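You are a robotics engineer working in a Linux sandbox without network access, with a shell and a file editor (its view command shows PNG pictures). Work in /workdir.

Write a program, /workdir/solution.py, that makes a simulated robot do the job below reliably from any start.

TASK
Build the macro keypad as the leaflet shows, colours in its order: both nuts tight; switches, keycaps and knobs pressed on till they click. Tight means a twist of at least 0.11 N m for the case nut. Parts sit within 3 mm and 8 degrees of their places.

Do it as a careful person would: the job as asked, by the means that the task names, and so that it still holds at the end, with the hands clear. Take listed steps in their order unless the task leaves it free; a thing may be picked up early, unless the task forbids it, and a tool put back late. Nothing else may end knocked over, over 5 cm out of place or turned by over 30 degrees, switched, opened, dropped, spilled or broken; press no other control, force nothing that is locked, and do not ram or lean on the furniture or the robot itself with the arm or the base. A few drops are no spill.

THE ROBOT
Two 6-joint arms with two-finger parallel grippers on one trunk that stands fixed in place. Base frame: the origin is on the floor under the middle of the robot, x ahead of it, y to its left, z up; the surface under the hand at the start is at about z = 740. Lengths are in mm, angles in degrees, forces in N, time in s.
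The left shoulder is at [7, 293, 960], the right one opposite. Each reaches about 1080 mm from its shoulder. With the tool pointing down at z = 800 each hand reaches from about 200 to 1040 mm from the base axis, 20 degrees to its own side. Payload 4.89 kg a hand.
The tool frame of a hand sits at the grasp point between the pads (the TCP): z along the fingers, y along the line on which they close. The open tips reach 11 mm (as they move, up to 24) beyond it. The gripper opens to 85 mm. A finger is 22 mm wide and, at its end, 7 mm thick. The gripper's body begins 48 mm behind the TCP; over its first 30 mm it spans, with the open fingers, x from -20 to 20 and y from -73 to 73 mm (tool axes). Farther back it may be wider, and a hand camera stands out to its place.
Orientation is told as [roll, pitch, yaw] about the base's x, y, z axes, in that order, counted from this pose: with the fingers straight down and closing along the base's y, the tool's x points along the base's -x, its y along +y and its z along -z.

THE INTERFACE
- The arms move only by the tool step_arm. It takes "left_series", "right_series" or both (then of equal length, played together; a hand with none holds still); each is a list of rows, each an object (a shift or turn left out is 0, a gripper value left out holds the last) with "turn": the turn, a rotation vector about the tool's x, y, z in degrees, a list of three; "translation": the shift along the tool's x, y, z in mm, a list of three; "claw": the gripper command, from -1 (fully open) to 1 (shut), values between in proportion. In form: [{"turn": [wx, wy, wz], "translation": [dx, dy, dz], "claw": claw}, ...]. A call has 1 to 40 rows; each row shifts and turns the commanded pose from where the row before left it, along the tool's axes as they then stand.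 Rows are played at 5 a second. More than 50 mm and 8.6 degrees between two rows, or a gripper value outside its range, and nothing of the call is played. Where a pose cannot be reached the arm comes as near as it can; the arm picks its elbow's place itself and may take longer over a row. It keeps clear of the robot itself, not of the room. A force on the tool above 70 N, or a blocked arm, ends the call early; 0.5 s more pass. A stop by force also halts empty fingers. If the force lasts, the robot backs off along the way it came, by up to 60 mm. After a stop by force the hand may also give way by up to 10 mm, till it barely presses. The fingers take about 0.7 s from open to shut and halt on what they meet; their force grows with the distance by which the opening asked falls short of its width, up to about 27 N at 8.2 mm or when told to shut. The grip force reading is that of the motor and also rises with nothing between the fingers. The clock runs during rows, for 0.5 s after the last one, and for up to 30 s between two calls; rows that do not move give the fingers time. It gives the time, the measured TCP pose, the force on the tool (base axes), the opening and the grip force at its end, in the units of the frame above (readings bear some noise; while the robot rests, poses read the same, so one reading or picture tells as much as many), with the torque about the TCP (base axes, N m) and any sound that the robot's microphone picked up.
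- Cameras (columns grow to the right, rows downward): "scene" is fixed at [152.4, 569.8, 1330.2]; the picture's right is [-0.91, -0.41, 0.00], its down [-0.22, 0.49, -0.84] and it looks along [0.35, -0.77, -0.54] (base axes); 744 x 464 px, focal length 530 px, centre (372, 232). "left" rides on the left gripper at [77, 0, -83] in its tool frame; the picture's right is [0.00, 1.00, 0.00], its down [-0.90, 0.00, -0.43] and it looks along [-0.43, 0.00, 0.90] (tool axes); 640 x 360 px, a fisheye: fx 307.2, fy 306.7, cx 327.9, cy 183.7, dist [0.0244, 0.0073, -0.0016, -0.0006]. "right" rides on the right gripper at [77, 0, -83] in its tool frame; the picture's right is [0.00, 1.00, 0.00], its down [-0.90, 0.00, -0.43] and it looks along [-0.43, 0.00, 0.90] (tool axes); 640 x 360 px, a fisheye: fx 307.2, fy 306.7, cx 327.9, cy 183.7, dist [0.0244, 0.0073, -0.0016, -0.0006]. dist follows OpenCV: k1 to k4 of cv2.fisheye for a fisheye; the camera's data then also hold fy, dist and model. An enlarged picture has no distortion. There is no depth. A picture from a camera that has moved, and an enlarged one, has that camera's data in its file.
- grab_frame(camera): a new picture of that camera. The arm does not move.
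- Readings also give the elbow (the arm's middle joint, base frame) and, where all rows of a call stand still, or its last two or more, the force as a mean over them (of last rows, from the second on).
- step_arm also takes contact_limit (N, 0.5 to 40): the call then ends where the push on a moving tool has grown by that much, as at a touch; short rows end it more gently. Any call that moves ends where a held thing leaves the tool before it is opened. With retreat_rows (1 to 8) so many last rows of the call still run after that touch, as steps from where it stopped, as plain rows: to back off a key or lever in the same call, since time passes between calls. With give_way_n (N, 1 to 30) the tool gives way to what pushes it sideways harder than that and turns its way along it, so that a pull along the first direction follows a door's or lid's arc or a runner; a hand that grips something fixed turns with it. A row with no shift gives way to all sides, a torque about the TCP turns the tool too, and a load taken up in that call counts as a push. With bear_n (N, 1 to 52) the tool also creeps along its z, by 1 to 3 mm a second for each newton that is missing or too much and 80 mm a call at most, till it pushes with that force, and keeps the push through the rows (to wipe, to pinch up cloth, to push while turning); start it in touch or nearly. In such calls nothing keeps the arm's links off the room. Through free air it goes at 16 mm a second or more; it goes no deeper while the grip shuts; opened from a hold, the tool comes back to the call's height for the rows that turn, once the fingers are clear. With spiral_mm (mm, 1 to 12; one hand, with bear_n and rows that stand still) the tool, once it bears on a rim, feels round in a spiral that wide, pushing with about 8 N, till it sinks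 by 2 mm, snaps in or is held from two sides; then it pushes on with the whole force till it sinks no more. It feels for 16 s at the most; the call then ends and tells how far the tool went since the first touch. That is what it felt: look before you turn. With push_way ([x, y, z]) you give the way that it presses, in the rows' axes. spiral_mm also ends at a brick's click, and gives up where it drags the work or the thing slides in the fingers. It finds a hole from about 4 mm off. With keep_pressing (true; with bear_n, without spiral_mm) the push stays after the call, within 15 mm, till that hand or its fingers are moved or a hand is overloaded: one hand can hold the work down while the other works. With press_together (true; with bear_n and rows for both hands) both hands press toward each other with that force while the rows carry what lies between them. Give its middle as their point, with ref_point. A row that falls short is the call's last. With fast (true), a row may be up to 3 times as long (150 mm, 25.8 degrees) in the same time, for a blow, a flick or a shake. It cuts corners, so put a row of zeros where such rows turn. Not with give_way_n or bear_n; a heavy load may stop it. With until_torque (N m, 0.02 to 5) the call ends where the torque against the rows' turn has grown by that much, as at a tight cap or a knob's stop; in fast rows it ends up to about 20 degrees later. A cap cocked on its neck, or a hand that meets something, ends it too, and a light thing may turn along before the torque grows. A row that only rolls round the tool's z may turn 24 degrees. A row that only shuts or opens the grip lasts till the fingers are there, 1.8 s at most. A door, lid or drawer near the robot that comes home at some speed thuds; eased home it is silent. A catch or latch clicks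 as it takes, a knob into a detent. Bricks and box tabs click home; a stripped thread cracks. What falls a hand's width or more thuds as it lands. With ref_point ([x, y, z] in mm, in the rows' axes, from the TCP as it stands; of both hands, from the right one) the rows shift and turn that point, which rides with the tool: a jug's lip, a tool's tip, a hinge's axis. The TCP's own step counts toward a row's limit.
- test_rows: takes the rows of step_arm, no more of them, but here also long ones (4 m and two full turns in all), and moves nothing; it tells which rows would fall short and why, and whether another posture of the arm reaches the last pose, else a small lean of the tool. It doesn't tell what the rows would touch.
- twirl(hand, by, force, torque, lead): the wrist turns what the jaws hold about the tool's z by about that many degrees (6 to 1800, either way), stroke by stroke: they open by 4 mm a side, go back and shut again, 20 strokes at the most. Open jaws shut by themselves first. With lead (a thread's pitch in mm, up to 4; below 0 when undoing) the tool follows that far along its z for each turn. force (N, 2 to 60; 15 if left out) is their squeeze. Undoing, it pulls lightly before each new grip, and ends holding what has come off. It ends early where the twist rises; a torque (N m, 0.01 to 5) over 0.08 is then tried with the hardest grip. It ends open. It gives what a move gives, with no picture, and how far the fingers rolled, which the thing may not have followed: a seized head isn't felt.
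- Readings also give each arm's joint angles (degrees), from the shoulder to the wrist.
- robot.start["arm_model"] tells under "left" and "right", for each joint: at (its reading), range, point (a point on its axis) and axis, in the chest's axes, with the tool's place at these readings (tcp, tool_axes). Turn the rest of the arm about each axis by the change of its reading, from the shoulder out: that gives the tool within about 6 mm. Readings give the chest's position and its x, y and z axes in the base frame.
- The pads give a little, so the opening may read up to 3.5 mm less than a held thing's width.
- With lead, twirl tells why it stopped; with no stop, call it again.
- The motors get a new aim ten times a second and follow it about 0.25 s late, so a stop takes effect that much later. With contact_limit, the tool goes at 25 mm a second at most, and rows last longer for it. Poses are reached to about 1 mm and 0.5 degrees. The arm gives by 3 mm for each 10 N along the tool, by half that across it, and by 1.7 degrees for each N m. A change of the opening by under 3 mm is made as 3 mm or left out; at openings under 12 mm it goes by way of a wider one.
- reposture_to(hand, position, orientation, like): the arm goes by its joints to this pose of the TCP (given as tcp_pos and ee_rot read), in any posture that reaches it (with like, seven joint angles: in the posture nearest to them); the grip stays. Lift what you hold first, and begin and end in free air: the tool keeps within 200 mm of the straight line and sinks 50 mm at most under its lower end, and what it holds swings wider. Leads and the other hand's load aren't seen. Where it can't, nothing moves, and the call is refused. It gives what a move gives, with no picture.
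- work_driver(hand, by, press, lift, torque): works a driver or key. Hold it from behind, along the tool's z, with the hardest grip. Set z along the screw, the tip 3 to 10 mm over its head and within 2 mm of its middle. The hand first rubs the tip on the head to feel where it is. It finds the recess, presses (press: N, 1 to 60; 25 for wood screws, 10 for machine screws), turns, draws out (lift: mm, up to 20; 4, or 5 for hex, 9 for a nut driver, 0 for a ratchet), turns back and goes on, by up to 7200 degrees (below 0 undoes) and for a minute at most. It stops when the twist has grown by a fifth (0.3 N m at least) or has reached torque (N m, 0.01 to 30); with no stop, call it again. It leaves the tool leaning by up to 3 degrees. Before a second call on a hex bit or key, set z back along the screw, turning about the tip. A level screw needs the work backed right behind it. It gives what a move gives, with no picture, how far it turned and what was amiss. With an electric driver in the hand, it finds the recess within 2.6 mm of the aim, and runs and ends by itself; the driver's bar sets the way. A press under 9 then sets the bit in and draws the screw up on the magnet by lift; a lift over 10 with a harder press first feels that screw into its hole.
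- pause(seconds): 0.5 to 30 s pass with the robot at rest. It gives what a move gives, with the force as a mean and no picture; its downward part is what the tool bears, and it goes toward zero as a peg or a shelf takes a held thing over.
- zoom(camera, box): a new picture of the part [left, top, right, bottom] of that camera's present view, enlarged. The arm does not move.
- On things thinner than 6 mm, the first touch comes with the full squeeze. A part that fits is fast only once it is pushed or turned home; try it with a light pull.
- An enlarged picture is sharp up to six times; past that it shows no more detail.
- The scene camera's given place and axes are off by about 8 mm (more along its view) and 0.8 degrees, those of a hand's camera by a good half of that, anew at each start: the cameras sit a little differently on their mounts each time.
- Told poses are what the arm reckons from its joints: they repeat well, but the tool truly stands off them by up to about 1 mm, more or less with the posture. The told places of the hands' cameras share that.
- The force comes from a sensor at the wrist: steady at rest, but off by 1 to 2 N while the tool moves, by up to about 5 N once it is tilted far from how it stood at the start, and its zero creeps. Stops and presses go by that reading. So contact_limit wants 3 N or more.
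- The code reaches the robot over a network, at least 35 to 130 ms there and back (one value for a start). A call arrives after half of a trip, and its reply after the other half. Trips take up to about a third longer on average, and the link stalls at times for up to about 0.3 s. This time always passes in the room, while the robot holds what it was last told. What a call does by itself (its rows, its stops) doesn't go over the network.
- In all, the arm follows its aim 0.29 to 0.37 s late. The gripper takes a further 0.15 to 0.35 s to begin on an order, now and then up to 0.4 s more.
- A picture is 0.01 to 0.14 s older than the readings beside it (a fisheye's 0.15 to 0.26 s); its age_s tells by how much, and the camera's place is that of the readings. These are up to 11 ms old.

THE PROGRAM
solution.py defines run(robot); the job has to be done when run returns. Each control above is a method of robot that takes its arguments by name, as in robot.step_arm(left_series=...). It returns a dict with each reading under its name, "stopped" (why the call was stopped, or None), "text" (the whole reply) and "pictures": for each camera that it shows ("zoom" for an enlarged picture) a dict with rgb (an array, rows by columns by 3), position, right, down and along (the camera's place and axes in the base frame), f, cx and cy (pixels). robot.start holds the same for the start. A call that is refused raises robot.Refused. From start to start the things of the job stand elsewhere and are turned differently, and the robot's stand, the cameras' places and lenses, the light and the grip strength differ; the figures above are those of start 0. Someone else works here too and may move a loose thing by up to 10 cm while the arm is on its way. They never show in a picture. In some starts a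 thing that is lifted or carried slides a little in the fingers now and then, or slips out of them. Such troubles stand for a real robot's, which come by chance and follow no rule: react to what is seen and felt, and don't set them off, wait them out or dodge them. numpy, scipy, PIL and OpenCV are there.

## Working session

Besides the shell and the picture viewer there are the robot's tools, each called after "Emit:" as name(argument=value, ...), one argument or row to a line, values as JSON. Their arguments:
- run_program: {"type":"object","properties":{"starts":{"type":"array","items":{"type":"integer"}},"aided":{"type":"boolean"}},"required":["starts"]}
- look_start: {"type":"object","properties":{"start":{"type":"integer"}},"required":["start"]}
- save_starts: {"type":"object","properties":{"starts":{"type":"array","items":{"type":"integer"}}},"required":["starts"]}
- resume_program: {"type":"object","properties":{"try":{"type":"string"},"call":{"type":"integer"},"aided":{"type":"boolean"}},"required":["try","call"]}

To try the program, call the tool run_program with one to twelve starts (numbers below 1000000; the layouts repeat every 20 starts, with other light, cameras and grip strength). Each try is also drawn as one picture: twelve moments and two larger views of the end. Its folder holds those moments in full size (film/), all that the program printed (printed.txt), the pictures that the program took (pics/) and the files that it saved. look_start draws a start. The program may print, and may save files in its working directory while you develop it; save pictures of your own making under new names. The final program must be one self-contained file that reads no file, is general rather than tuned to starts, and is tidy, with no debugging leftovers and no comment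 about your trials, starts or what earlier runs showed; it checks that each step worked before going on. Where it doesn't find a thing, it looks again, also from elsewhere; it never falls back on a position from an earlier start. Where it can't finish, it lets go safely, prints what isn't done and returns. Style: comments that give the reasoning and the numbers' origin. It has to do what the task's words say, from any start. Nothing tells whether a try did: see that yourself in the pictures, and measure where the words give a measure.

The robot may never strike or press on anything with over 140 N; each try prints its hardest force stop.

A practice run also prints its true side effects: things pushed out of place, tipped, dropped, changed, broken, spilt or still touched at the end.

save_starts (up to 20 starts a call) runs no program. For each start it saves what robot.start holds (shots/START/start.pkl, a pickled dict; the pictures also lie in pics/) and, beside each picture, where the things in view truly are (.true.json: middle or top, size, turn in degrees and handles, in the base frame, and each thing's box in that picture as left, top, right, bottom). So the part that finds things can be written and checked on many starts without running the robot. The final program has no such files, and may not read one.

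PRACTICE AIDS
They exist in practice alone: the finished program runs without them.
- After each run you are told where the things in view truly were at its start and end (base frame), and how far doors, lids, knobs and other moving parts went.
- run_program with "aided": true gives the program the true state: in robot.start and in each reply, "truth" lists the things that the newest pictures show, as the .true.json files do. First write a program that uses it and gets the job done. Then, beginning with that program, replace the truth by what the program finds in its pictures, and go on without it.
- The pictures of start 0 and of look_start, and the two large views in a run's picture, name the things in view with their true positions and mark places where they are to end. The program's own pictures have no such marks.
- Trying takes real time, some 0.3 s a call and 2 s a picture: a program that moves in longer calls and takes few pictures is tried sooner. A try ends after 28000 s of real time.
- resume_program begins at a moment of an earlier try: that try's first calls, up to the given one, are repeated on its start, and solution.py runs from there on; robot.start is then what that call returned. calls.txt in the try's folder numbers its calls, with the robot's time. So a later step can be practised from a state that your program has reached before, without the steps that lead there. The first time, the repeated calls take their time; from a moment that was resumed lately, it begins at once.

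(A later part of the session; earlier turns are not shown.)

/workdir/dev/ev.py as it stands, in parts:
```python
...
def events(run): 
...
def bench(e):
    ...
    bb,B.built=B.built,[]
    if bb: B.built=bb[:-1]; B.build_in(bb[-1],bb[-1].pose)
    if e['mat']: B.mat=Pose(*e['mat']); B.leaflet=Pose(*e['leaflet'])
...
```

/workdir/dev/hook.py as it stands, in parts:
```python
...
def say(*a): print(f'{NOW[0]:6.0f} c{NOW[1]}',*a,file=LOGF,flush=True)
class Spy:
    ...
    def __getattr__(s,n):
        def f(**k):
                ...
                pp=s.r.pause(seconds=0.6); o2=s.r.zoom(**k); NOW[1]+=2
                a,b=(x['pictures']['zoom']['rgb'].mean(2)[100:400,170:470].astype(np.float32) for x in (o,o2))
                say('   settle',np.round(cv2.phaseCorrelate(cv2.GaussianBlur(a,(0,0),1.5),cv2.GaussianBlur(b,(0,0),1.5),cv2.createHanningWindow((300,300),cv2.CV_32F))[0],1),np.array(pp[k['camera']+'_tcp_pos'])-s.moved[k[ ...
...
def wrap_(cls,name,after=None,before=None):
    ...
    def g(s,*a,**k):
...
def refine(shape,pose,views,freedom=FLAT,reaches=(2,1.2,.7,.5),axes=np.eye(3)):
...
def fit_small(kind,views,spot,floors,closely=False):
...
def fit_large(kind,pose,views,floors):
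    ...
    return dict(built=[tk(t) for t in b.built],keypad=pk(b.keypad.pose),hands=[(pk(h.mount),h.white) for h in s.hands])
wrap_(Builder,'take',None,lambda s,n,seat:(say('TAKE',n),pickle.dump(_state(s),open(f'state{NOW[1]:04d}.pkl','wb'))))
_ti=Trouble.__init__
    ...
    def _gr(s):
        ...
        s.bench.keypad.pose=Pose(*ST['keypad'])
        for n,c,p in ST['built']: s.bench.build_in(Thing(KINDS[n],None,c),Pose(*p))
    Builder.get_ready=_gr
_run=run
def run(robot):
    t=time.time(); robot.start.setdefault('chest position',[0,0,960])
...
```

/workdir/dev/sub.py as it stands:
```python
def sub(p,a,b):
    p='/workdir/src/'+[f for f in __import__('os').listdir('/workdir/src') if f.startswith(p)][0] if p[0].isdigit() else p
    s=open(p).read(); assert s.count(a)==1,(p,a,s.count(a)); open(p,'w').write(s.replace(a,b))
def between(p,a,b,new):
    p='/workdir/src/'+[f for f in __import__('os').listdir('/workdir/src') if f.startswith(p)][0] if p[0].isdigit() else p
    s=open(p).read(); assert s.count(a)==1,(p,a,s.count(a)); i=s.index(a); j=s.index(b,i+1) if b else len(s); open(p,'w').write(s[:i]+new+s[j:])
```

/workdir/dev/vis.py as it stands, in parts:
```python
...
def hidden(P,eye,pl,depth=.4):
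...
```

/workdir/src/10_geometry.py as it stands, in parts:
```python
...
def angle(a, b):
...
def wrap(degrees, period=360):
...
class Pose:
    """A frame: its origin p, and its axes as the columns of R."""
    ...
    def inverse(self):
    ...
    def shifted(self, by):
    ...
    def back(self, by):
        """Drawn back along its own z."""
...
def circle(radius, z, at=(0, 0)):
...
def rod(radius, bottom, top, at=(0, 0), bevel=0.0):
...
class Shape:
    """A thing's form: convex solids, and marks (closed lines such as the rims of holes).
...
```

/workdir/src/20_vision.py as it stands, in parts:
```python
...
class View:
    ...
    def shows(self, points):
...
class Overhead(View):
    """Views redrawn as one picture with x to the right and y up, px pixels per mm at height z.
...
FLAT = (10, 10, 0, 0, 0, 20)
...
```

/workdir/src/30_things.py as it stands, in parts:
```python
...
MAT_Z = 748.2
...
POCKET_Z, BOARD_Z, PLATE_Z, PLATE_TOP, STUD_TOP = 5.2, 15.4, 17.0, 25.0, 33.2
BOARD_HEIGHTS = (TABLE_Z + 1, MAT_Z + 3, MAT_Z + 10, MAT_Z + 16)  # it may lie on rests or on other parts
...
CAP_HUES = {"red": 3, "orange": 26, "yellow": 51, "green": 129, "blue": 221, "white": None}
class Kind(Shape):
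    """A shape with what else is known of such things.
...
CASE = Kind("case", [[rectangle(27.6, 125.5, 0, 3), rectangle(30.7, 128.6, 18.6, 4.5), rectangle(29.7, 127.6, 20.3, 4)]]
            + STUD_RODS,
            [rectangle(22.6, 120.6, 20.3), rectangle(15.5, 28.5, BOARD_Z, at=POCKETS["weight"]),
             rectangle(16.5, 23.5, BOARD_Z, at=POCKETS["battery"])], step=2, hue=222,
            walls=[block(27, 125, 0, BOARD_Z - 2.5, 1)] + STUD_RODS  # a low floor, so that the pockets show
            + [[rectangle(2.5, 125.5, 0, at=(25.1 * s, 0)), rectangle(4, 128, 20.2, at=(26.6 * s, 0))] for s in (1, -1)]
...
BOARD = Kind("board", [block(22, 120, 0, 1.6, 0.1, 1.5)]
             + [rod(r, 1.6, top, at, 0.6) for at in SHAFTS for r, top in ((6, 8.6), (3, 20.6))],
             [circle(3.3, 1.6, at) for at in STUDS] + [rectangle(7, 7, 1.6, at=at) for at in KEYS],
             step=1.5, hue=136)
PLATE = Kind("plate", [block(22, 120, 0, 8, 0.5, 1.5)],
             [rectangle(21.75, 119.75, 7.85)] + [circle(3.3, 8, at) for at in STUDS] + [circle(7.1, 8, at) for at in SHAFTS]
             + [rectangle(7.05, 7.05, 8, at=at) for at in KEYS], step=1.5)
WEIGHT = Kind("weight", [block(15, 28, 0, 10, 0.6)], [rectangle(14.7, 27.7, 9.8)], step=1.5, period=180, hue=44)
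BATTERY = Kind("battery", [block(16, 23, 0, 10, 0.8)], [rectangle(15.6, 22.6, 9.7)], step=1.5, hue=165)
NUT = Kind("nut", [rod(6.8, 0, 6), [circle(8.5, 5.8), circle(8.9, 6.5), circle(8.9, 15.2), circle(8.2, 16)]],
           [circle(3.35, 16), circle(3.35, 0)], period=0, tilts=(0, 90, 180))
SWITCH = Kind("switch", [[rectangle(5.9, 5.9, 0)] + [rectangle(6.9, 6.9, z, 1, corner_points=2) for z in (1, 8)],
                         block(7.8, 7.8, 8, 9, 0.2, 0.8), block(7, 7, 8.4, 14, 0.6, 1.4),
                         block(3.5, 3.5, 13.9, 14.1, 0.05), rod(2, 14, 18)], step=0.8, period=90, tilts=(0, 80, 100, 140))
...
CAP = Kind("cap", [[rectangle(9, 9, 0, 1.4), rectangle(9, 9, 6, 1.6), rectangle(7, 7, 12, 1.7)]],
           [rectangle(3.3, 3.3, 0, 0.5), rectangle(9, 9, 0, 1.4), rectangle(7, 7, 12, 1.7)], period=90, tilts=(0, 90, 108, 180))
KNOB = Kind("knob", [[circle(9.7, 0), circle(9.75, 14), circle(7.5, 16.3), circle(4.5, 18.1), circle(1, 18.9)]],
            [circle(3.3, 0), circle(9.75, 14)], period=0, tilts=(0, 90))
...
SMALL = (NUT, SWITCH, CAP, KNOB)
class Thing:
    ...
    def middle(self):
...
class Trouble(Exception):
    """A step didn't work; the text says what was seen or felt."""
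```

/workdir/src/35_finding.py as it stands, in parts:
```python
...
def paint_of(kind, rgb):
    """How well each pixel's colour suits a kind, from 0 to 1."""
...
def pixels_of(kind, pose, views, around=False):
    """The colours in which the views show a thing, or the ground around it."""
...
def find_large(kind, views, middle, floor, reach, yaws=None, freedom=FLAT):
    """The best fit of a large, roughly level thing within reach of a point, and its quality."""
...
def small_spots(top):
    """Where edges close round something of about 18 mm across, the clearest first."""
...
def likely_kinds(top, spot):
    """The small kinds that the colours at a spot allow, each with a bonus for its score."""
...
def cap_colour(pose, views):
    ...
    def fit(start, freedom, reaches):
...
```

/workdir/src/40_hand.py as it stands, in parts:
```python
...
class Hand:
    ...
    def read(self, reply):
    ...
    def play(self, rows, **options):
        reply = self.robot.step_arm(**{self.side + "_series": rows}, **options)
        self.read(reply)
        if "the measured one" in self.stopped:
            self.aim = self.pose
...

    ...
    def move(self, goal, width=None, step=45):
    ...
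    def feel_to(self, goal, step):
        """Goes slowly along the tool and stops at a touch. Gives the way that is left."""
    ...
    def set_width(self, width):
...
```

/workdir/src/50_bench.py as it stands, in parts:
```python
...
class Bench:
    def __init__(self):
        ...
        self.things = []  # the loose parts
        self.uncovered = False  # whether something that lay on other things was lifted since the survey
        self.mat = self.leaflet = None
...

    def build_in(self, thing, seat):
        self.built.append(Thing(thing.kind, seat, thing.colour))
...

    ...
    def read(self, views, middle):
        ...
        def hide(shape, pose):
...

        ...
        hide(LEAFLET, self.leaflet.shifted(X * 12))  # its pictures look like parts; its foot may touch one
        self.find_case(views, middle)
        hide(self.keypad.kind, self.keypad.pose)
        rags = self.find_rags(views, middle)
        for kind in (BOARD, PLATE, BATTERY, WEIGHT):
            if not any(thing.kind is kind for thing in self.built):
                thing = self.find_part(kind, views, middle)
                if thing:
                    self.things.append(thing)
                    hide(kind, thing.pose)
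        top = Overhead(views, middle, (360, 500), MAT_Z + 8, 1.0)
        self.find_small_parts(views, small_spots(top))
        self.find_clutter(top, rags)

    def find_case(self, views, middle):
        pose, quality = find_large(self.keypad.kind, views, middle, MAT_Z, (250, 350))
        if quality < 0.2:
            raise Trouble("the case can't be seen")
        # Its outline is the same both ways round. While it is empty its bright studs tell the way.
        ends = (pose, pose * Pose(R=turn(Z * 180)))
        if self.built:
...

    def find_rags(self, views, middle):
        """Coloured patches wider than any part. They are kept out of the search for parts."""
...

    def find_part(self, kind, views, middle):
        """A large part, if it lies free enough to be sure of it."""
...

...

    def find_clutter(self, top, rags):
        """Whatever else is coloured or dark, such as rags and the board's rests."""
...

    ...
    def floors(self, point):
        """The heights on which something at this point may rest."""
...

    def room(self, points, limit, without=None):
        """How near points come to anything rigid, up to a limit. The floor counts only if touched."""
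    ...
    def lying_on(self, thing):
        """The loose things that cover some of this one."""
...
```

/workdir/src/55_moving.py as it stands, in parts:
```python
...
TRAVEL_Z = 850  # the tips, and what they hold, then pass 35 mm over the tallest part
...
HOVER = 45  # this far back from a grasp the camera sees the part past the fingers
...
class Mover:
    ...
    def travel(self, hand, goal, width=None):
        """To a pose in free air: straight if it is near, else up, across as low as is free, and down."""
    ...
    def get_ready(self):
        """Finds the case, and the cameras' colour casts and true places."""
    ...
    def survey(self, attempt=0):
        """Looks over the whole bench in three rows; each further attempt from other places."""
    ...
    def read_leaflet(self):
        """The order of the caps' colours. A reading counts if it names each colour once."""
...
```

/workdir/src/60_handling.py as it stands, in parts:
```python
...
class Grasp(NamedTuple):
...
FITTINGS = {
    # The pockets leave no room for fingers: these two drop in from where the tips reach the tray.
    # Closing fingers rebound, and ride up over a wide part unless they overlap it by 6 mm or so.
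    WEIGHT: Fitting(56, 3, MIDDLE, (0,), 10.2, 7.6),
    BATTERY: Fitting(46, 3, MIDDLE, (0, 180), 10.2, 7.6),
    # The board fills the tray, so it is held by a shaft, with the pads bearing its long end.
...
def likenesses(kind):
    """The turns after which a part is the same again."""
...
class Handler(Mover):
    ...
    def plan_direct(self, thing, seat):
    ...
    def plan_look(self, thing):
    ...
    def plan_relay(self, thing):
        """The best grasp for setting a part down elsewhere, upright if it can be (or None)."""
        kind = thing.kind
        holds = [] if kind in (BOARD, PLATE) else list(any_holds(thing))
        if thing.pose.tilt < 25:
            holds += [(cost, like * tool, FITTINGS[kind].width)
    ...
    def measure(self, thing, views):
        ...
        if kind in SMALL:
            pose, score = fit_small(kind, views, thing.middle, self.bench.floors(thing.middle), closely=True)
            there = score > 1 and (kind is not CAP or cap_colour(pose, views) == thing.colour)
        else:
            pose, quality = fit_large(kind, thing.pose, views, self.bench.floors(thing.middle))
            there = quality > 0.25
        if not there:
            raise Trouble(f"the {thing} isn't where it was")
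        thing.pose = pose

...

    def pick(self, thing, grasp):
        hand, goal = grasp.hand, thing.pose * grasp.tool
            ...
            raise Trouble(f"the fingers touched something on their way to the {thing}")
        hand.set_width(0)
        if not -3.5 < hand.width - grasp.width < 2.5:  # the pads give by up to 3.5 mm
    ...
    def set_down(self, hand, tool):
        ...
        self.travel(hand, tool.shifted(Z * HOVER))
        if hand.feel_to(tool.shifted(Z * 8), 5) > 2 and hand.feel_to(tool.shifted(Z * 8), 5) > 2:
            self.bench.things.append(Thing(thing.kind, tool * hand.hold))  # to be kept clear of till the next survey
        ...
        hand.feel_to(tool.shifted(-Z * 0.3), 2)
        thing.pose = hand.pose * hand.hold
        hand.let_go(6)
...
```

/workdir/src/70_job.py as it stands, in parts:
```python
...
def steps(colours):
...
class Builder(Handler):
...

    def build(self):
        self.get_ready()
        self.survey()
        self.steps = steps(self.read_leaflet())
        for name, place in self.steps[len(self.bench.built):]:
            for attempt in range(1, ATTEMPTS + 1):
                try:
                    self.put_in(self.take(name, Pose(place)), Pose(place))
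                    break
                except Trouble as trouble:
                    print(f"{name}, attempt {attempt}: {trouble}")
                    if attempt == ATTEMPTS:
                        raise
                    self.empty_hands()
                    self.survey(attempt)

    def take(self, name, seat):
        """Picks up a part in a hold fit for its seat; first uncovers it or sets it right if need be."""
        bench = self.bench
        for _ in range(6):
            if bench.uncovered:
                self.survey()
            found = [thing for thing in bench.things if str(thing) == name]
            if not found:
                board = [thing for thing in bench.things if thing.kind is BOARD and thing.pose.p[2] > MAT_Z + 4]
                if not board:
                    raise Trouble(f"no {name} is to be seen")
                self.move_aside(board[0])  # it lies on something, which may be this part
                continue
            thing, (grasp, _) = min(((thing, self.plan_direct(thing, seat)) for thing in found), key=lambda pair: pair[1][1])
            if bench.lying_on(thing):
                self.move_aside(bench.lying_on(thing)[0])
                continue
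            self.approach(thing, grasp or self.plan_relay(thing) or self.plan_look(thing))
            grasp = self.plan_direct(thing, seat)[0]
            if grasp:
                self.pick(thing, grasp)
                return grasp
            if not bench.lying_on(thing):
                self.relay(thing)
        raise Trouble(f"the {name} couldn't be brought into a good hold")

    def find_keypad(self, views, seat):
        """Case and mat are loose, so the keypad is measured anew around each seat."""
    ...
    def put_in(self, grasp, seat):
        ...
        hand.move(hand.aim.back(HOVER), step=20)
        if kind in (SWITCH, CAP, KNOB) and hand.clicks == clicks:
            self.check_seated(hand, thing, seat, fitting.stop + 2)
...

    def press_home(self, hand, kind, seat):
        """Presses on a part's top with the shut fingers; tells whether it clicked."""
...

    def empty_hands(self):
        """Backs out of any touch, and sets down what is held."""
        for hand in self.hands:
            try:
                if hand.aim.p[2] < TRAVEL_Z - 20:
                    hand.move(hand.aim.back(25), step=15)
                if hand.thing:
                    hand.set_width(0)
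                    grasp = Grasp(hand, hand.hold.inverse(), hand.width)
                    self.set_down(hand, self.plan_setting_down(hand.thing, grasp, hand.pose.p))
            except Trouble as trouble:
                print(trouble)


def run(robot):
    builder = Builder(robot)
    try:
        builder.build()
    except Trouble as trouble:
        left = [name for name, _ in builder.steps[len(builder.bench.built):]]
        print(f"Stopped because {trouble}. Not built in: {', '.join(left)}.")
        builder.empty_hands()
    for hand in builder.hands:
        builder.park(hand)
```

```bash
cd /workdir; export OMP_NUM_THREADS=1 OPENBLAS_NUM_THREADS=1; grep -h " fit " runs/025_start*/log.txt runs/023_start*/log.txt | grep -oE "fit [a-z]+|[qs][0-9]\.[0-9]+" | paste - - | awk '{v=substr($3,2); if(!($2 in lo)||v<lo[$2])lo[$2]=v; if(v>hi[$2])hi[$2]=v; n[$2]++; a[$2]=a[$2]" "v} END{for(k in lo) print k,n[k],lo[k],hi[k]; print a["plate"]; print a["board"]}'
cat > /tmp/e.py <<'E'
exec(open('/workdir/dev/sub.py').read())
between('60','        if hand.feel_to(tool.shifted(Z * 8), 5) > 2','        thing.pose = hand.pose * hand.hold','''        for height, step in ((8, 5), (-0.3, 2)):
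            hand.feel_to(tool.shifted(Z * height), step)
''')
between('60','    def pick(self','        hand.set_width(0)','''    def reach_for(self, thing, grasp):
        """Brings the open fingers round a part."""
        hand, goal = grasp.hand, thing.pose * grasp.tool
        self.travel(hand, goal.back(HOVER), grasp.width + 2 * grasp.gap)
        self.misses.append(goal)  # until it has worked
        if all(hand.feel_to(goal, 5) > 1.5 for _ in range(2)):  # a true touch stops it twice
            raise Trouble(f"the fingers touched something on their way to the {thing}")

    def pick(self, thing, grasp):
        hand, goal = grasp.hand, thing.pose * grasp.tool
        self.reach_for(thing, grasp)
''')
sub('60','fit_small(kind, views, thing.middle, self.bench.floors(thing.middle), closely=True)','fit_small(kind, views, thing.middle, floors, closely=True)')
sub('60','fit_large(kind, thing.pose, views, self.bench.floors(thing.middle))','fit_large(kind, thing.pose, views, floors)')
sub('60','''        kind = thing.kind
        if kind in SMALL:
            pose, score''','''        kind, floors = thing.kind, self.bench.supports(thing.middle)
        if kind in SMALL:
            pose, score''')
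sub('60','''        if not there:
''','''        if not there:
            self.bench.phantoms.append(thing)
''')
sub('50','''        self.uncovered = False  #''','''        self.phantoms = []  # things of a survey that a close look didn't find
        self.uncovered = False  #''')
between('50','        self.find_case(views, middle)\n','    def find_case','''        self.find_case(views, middle)
        rags = self.find_rags(views, middle)
        # A part that slipped may lie on the keypad. All others are found best with the keypad hidden.
        large = [kind for kind in (BOARD, PLATE, BATTERY, WEIGHT) if not any(part.kind is kind for part in self.built)]
        fallen = {kind: self.find_part(kind, views, self.keypad.pose.p + Z * 18, (50, 130)) for kind in large}
        top = Overhead(views, self.keypad.pose.p, (70, 160), MAT_Z + PLATE_TOP + 8, 1.0)
        guesses = [self.guesses_at(views, top, spot) for spot in small_spots(top) if self.over_keypad(spot)]
        hide(self.keypad.kind, self.keypad.pose)
        for kind in large:
            found = self.find_part(kind, views, np.r_[middle[:2], MAT_Z + 5 * (kind is BOARD)], (320, 450))
            thing, quality = max(found, fallen[kind], key=lambda pair: pair[1])
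            if quality:
                self.things.append(thing)
                hide(kind, thing.pose)
        top = Overhead(views, middle, (360, 500), MAT_Z + 8, 1.0)
        self.share_out(guesses + [self.guesses_at(views, self.map, spot) for spot in small_spots(top)])
        self.find_clutter(top, rags)

''')
between('50','    def find_part(self','    def find_clutter','''    def find_part(self, kind, views, middle, reach):
        """A large part around a point, and the quality; that is 0 unless the part is plain to see."""
        loose = (10, 10, 6, 3, 5, 20) if kind is BOARD else FLAT  # the board may be propped up
        pose = find_large(kind, views, middle, middle[2], reach, freedom=loose)[0]
        heights = BOARD_HEIGHTS if kind is BOARD and not self.over_keypad(pose.p) else self.supports(pose.p)
        pose, quality = max((find_large(kind, views, pose.p, z, 15, freedom=loose) for z in heights), key=lambda fit: fit[1])
        if kind is PLATE:  # it has no colour, and other long edges pass for its outline
            plain = quality > 0.3 and refine(PLATE_HOLES, pose, views, (0.5, 0.5, 0, 0, 0, 0.2), (1,))[1] > 0.25
        else:
            inside, around = (paint_of(kind, pixels_of(kind, pose, views, around)).mean() for around in (False, True))
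            plain = quality > 0.15 and inside - around > 0.35
        return Thing(kind, pose), quality * plain

    def guesses_at(self, views, top, spot):
        """For each small part that may lie at a spot: its score and the thing."""
        views = sorted((view for view in views if view.shows(spot + circle(12, 0)).mean() > 0.6),
                       key=lambda view: angle(view.camera.p - spot, Z))
        views = views[:1] + [view for view in views if np.linalg.norm(view.camera.p - views[0].camera.p) > 20][:1]
        guesses = {}
        for kind, bonus in likely_kinds(top, spot).items() if views else ():
            pose, score = fit_small(kind, views, spot, self.supports(spot))
            thing = Thing(kind, pose, cap_colour(pose, views) if kind is CAP else None)
            built = [Thing(part.kind, self.keypad.pose * part.pose) for part in self.built if part.kind is kind]
            if all(np.linalg.norm((part.middle - thing.middle)[:2]) > 8 for part in built):
                doubts = sum(other.kind is kind and np.linalg.norm(other.middle - thing.middle) < 10
                             for other in self.phantoms)
                guesses[str(thing)] = (score + bonus - 0.25 * doubts - 0.2 * self.over_keypad(spot), thing)
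        return guesses

    def share_out(self, guesses):
        """Gives each small part that is still wanted one of the spots, for the best sum of scores."""
        wanted = ["nut", "knob"] * 2 + ["switch"] * 6 + [f"{colour} cap" for colour in CAP_HUES]
        for thing in self.built:
            if thing.kind in SMALL:
                wanted.remove(str(thing))
        scores = np.array([[guess.get(name, (0, None))[0] for name in wanted] for guess in guesses])
        for k, slot in zip(*linear_sum_assignment(-scores.reshape(len(guesses), len(wanted)))):
            if scores[k, slot] > 0.85:
                self.things.append(guesses[k][wanted[slot]][1])

''')
sub('50','''    def room(self''','''    def over_keypad(self, point):
        return bool((np.abs(self.keypad.pose.inverse()(point)[:2]) < CASE.points.max(0)[:2] + 2).all())

    def supports(self, point):
        """Like floors, but on the keypad its levels: holes, plate, switches, caps; or pockets, tray, rim."""
        if not self.over_keypad(point):
            return self.floors(point)
        plate = any(part.kind is PLATE for part in self.built)
        return [MAT_Z + z for z in ((PLATE_Z + 1, PLATE_TOP, 32, 43.5) if plate else (POCKET_Z, BOARD_Z, PLATE_Z, 20.3))]

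    def room(self''')
sub('30','WEIGHT = Kind(','PLATE_HOLES = Shape([rod(1, 0, 8)], PLATE.marks[1:])\nWEIGHT = Kind(')
# the job
between('70','    def build(self):','    def find_keypad','''    def build(self):
        self.get_ready()
        self.survey()
        self.steps = steps(self.read_leaflet())
        for name, place in self.steps[len(self.bench.built):]:
            for attempt in range(1, ATTEMPTS + 1):
                try:
                    if attempt > 1:
                        self.empty_hands()
                        self.survey(attempt - 1)
                    self.build_in(name, Pose(place))
                    break
                except Trouble as trouble:
                    print(f"{name}, attempt {attempt}: {trouble}")
                    if attempt == ATTEMPTS:
                        raise

    def build_in(self, name, seat):
        """Brings a part to its seat; first uncovers it or sets it right if need be."""
        bench = self.bench
        for _ in range(7):
            thing, grasp = self.choose(name, seat)
            grasp = grasp or self.plan_relay(thing) or self.plan_look(thing)
            self.approach(thing, grasp)
            if str(thing) == name and self.has_gone_in(thing, seat):
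                return self.finish_off(thing, grasp.hand, seat)
            grasp = self.plan_direct(thing, seat)[0] if str(thing) == name else None
            if grasp:
                self.pick(thing, grasp)
                return self.put_in(grasp, seat)
            if not bench.lying_on(thing):
                self.relay(thing)
        raise Trouble(f"the {name} couldn't be brought into a good hold")

    def choose(self, name, seat):
        """The thing to take next, which may be one that is in the way, and a direct grasp if it has one."""
        bench = self.bench
        if bench.uncovered:
            self.survey()
        found = ([thing for thing in bench.things if bench.over_keypad(thing.middle)]
                 or [thing for thing in bench.things if str(thing) == name]
                 or [thing for thing in bench.things if thing.kind is BOARD and thing.pose.p[2] > MAT_Z + 4])
        if not found:  # nor does the board lie on something that may be this part
            raise Trouble(f"no {name} is to be seen")
        plans = [(self.plan_direct(thing, seat) if str(thing) == name else (None, np.inf), thing) for thing in found]
        (grasp, _), thing = min(plans, key=lambda plan: plan[0][1])
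        return next(((other, None) for other in bench.lying_on(thing)), (thing, grasp))

    def has_gone_in(self, thing, seat):
        """Whether a part that was let go or lost already sits in its seat, if not yet home."""
        place = (self.bench.keypad.pose * seat).inverse() * thing.pose
        slack = FITTINGS[thing.kind].stop if thing.kind in SMALL else 0
        return np.hypot(*place.p[:2]) < 3 and place.p[2] < slack + 2.5 and place.tilt < 8

    def finish_off(self, thing, hand, seat):
        """Tightens or presses home a part that was found in its seat."""
        seat = min((seat * like for like in likenesses(thing.kind)),
                   key=lambda place: abs(wrap((self.bench.keypad.pose * place).yaw - thing.pose.yaw)))
        if thing.kind is NUT:
            grasp = self.plan_direct(thing, seat)[0]
            if grasp is None:
                raise Trouble("there is no room to turn the nut")
            hand = grasp.hand
            self.reach_for(thing, grasp)
            self.tighten(hand)
            hand.move(hand.aim.back(HOVER), step=20)
        self.bench.things.remove(thing)
        self.make_fast(hand, thing, seat, hand.clicks)

''')
between('70','        if kind in (SWITCH, CAP, KNOB) and hand.clicks == clicks:','    def press_home','''        self.make_fast(hand, thing, seat, clicks)

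    def make_fast(self, hand, thing, seat, clicks):
        """Presses on a part that was let go unless it has clicked, and checks that it is home."""
        if thing.kind in (SWITCH, CAP, KNOB) and hand.clicks == clicks:
            self.check_seated(hand, thing, seat, FITTINGS[thing.kind].stop + 2)
            if not self.press_home(hand, thing.kind, seat):
                print(f"No click was heard from the {thing}.")
        self.check_seated(hand, thing, seat, 2.2)
        self.bench.add_built(thing, seat)

''')
sub('50','def build_in(self','def add_built(self')
between('70','    def empty_hands(','def run(','''    def empty_hands(self):
        """Backs out of any touch, and sets down what is held."""
        for hand in self.hands:
            if hand.aim.p[2] < TRAVEL_Z - 20:
                hand.move(hand.aim.back(25), step=15)
            if hand.thing:
                grasp = Grasp(hand, hand.hold.inverse(), hand.width)
                self.set_down(hand, self.plan_setting_down(hand.thing, grasp, hand.pose.p))

    def withdraw(self):
        """Ends with the hands empty and clear, as far as they can be moved."""
        for step in [self.empty_hands] + [functools.partial(self.park, hand) for hand in self.hands]:
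            try:
                step()
            except Trouble as trouble:
                print(trouble)


''')
between('70','        builder.empty_hands()\n',None,'''    builder.withdraw()
''')
sub('40','''        reply = self.robot.step_arm(**{self.side + "_series": rows}, **options)
        self.read(reply)
''','''        try:
            self.read(self.robot.step_arm(**{self.side + "_series": rows}, **options))
        except self.robot.Refused as refusal:
            self.aim = self.pose
            raise Trouble(f"a move was refused: {refusal}")
''')
sub('/workdir/dev/hook.py',"wrap_(Builder,'take'","wrap_(Builder,'finish_off',None,lambda s,t,h,seat:say('FINISH OFF',t))\nwrap_(Builder,'build_in'")
sub('/workdir/dev/hook.py',"s.bench.build_in(","s.bench.add_built(")
sub('/workdir/dev/ev.py',"B.build_in(","B.add_built(")
E
python /tmp/e.py; cat > /tmp/t6.py <<'E'
exec(open('/workdir/dev/ev.py').read())
import collections
for run in sys.argv[1:]:
  for e in events(run):
    if e['tag']!='survey': continue
    V=views(e); B=bench(e); t=time.time(); G=[]
    so=B.share_out
    def f(g): G.extend(g); so(g)
    B.share_out=f
    B.read(V,e['middle']); n=20-len(B.built)
    kp=[(k,round(v[0],2)) for g in G for k,v in g.items() if B.over_keypad(v[1].middle)]
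    ch=[v[0] for g in G for v in g.values() if v[1] in B.things]
    print(run[4:],e['views'][-1]['id'],'built',len(B.built),'found',len(B.things),'/',n,[t_.kind.name[:2] for t_ in B.things if t_.kind not in SMALL],'strays',[str(t_) for t_ in B.things if B.over_keypad(t_.middle)],'min',round(min(ch),2),sorted(kp,key=lambda x:-x[1])[:3],round(time.time()-t),flush=True)
E
python /tmp/t6.py 025_start0 025_start13 025_start7 025_start16 > /tmp/a.txt 2>&1 & python /tmp/t6.py 025_start2 025_start18 023_start4 > /tmp/b.txt 2>&1; wait; cat /tmp/a.txt /tmp/b.txt | sed 's/np.float64//g;s/np.float32//g' | cut -c1-210
```

```text
battery 9 0.62 0.72
switch 48 1.49 1.85
cap 50 1.32 1.79
nut 21 1.10 1.78
weight 17 0.63 0.74
board 14 0.45 0.66
plate 11 0.41 0.66
knob 20 1.41 1.67
 0.62 0.51 0.61 0.57 0.58 0.53 0.59 0.60 0.41 0.66 0.60
 0.49 0.63 0.57 0.56 0.55 0.66 0.49 0.45 0.57 0.57 0.60 0.54 0.52 0.62
start0 32 built 0 found 20 / 20 ['bo', 'pl', 'ba', 'we'] strays [] min 1.19 [] 28
start0 72 built 0 found 20 / 20 ['bo', 'pl', 'ba', 'we'] strays [] min 1.17 [] 29
start0 359 built 14 found 6 / 6 [] strays [] min 1.49 [('nut', (0.66)), ('nut', (0.6)), ('white cap', (0.33))] 36
start13 32 built 0 found 20 / 20 ['bo', 'pl', 'ba', 'we'] strays [] min 1.19 [] 31
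start13 125 built 3 found 17 / 17 ['pl'] strays [] min 1.1 [('green cap', 1.01), ('green cap', 0.89), ('green cap', 0.79)] 36
start13 291 built 9 found 11 / 11 [] strays [] min 1.35 [('knob', 0.7), ('knob', 0.59), ('nut', (0.59))] 39
start13 319 built 9 found 11 / 11 [] strays [] min 1.25 [('yellow cap', (0.78)), ('yellow cap', (0.58)), ('knob', 0.43)] 23
start7 32 built 0 found 20 / 20 ['bo', 'pl', 'ba', 'we'] strays [] min 1.05 [] 27
start7 72 built 0 found 20 / 20 ['bo', 'pl', 'ba', 'we'] strays [] min 1.15 [] 26
start7 200 built 5 found 15 / 15 [] strays [] min 1.28 [('knob', 0.62), ('knob', 0.53), ('knob', 0.52)] 29
start7 218 built 5 found 15 / 15 [] strays [] min 1.02 [('yellow cap', (0.78)), ('knob', 0.44), ('knob', 0.41)] 23
start16 32 built 0 found 18 / 20 ['bo', 'pl'] strays [] min 1.01 [] 28
start2 32 built 0 found 20 / 20 ['bo', 'pl', 'ba', 'we'] strays [] min 1.1 [] 27
start2 115 built 3 found 17 / 17 ['pl'] strays [] min 1.14 [('nut', (0.74)), ('green cap', 0.72), ('green cap', 0.72)] 36
start2 146 built 3 found 17 / 17 ['pl'] strays [] min 1.16 [('green cap', 0.77), ('nut', (0.68)), ('nut', (0.67))] 43
start18 32 built 0 found 20 / 20 ['bo', 'pl', 'ba', 'we'] strays [] min 1.35 [] 33
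start18 82 built 0 found 20 / 20 ['bo', 'pl', 'ba', 'we'] strays [] min 1.11 [] 30
start18 111 built 0 found 20 / 20 ['bo', 'pl', 'ba', 'we'] strays [] min 1.24 [] 28
start18 548 built 19 found 1 / 1 [] strays [] min 1.59 [('green cap', 1.06), ('orange cap', (0.99)), ('green cap', 0.97)] 28
start4 32 built 0 found 19 / 20 ['bo', 'ba', 'we'] strays [] min 1.17 [] 30
start4 81 built 0 found 19 / 20 ['bo', 'ba', 'we'] strays [] min 0.92 [] 25
start4 201 built 3 found 17 / 17 ['pl'] strays [] min 1.13 [('green cap', 0.8), ('green cap', 0.78), ('nut', (0.7))] 34
start4 545 built 18 found 2 / 2 [] strays ['knob'] min 1.37 [('knob', 1.37), ('green cap', 1.1), ('nut', (0.62))] 24
start4 622 built 18 found 2 / 2 [] strays ['knob'] min 1.32 [('knob', 1.32), ('yellow cap', (0.79)), ('yellow cap', (0.58))] 22
```

```bash
cd /workdir; ls; wc -l src/*.py
```

```text
data
dev
pics
runs
shots
solution.py
src
start0
  186 src/10_geometry.py
  194 src/20_vision.py
   92 src/30_things.py
  204 src/35_finding.py
  268 src/40_hand.py
  185 src/50_bench.py
  119 src/55_moving.py
  277 src/60_handling.py
  243 src/70_job.py
 1768 total
```

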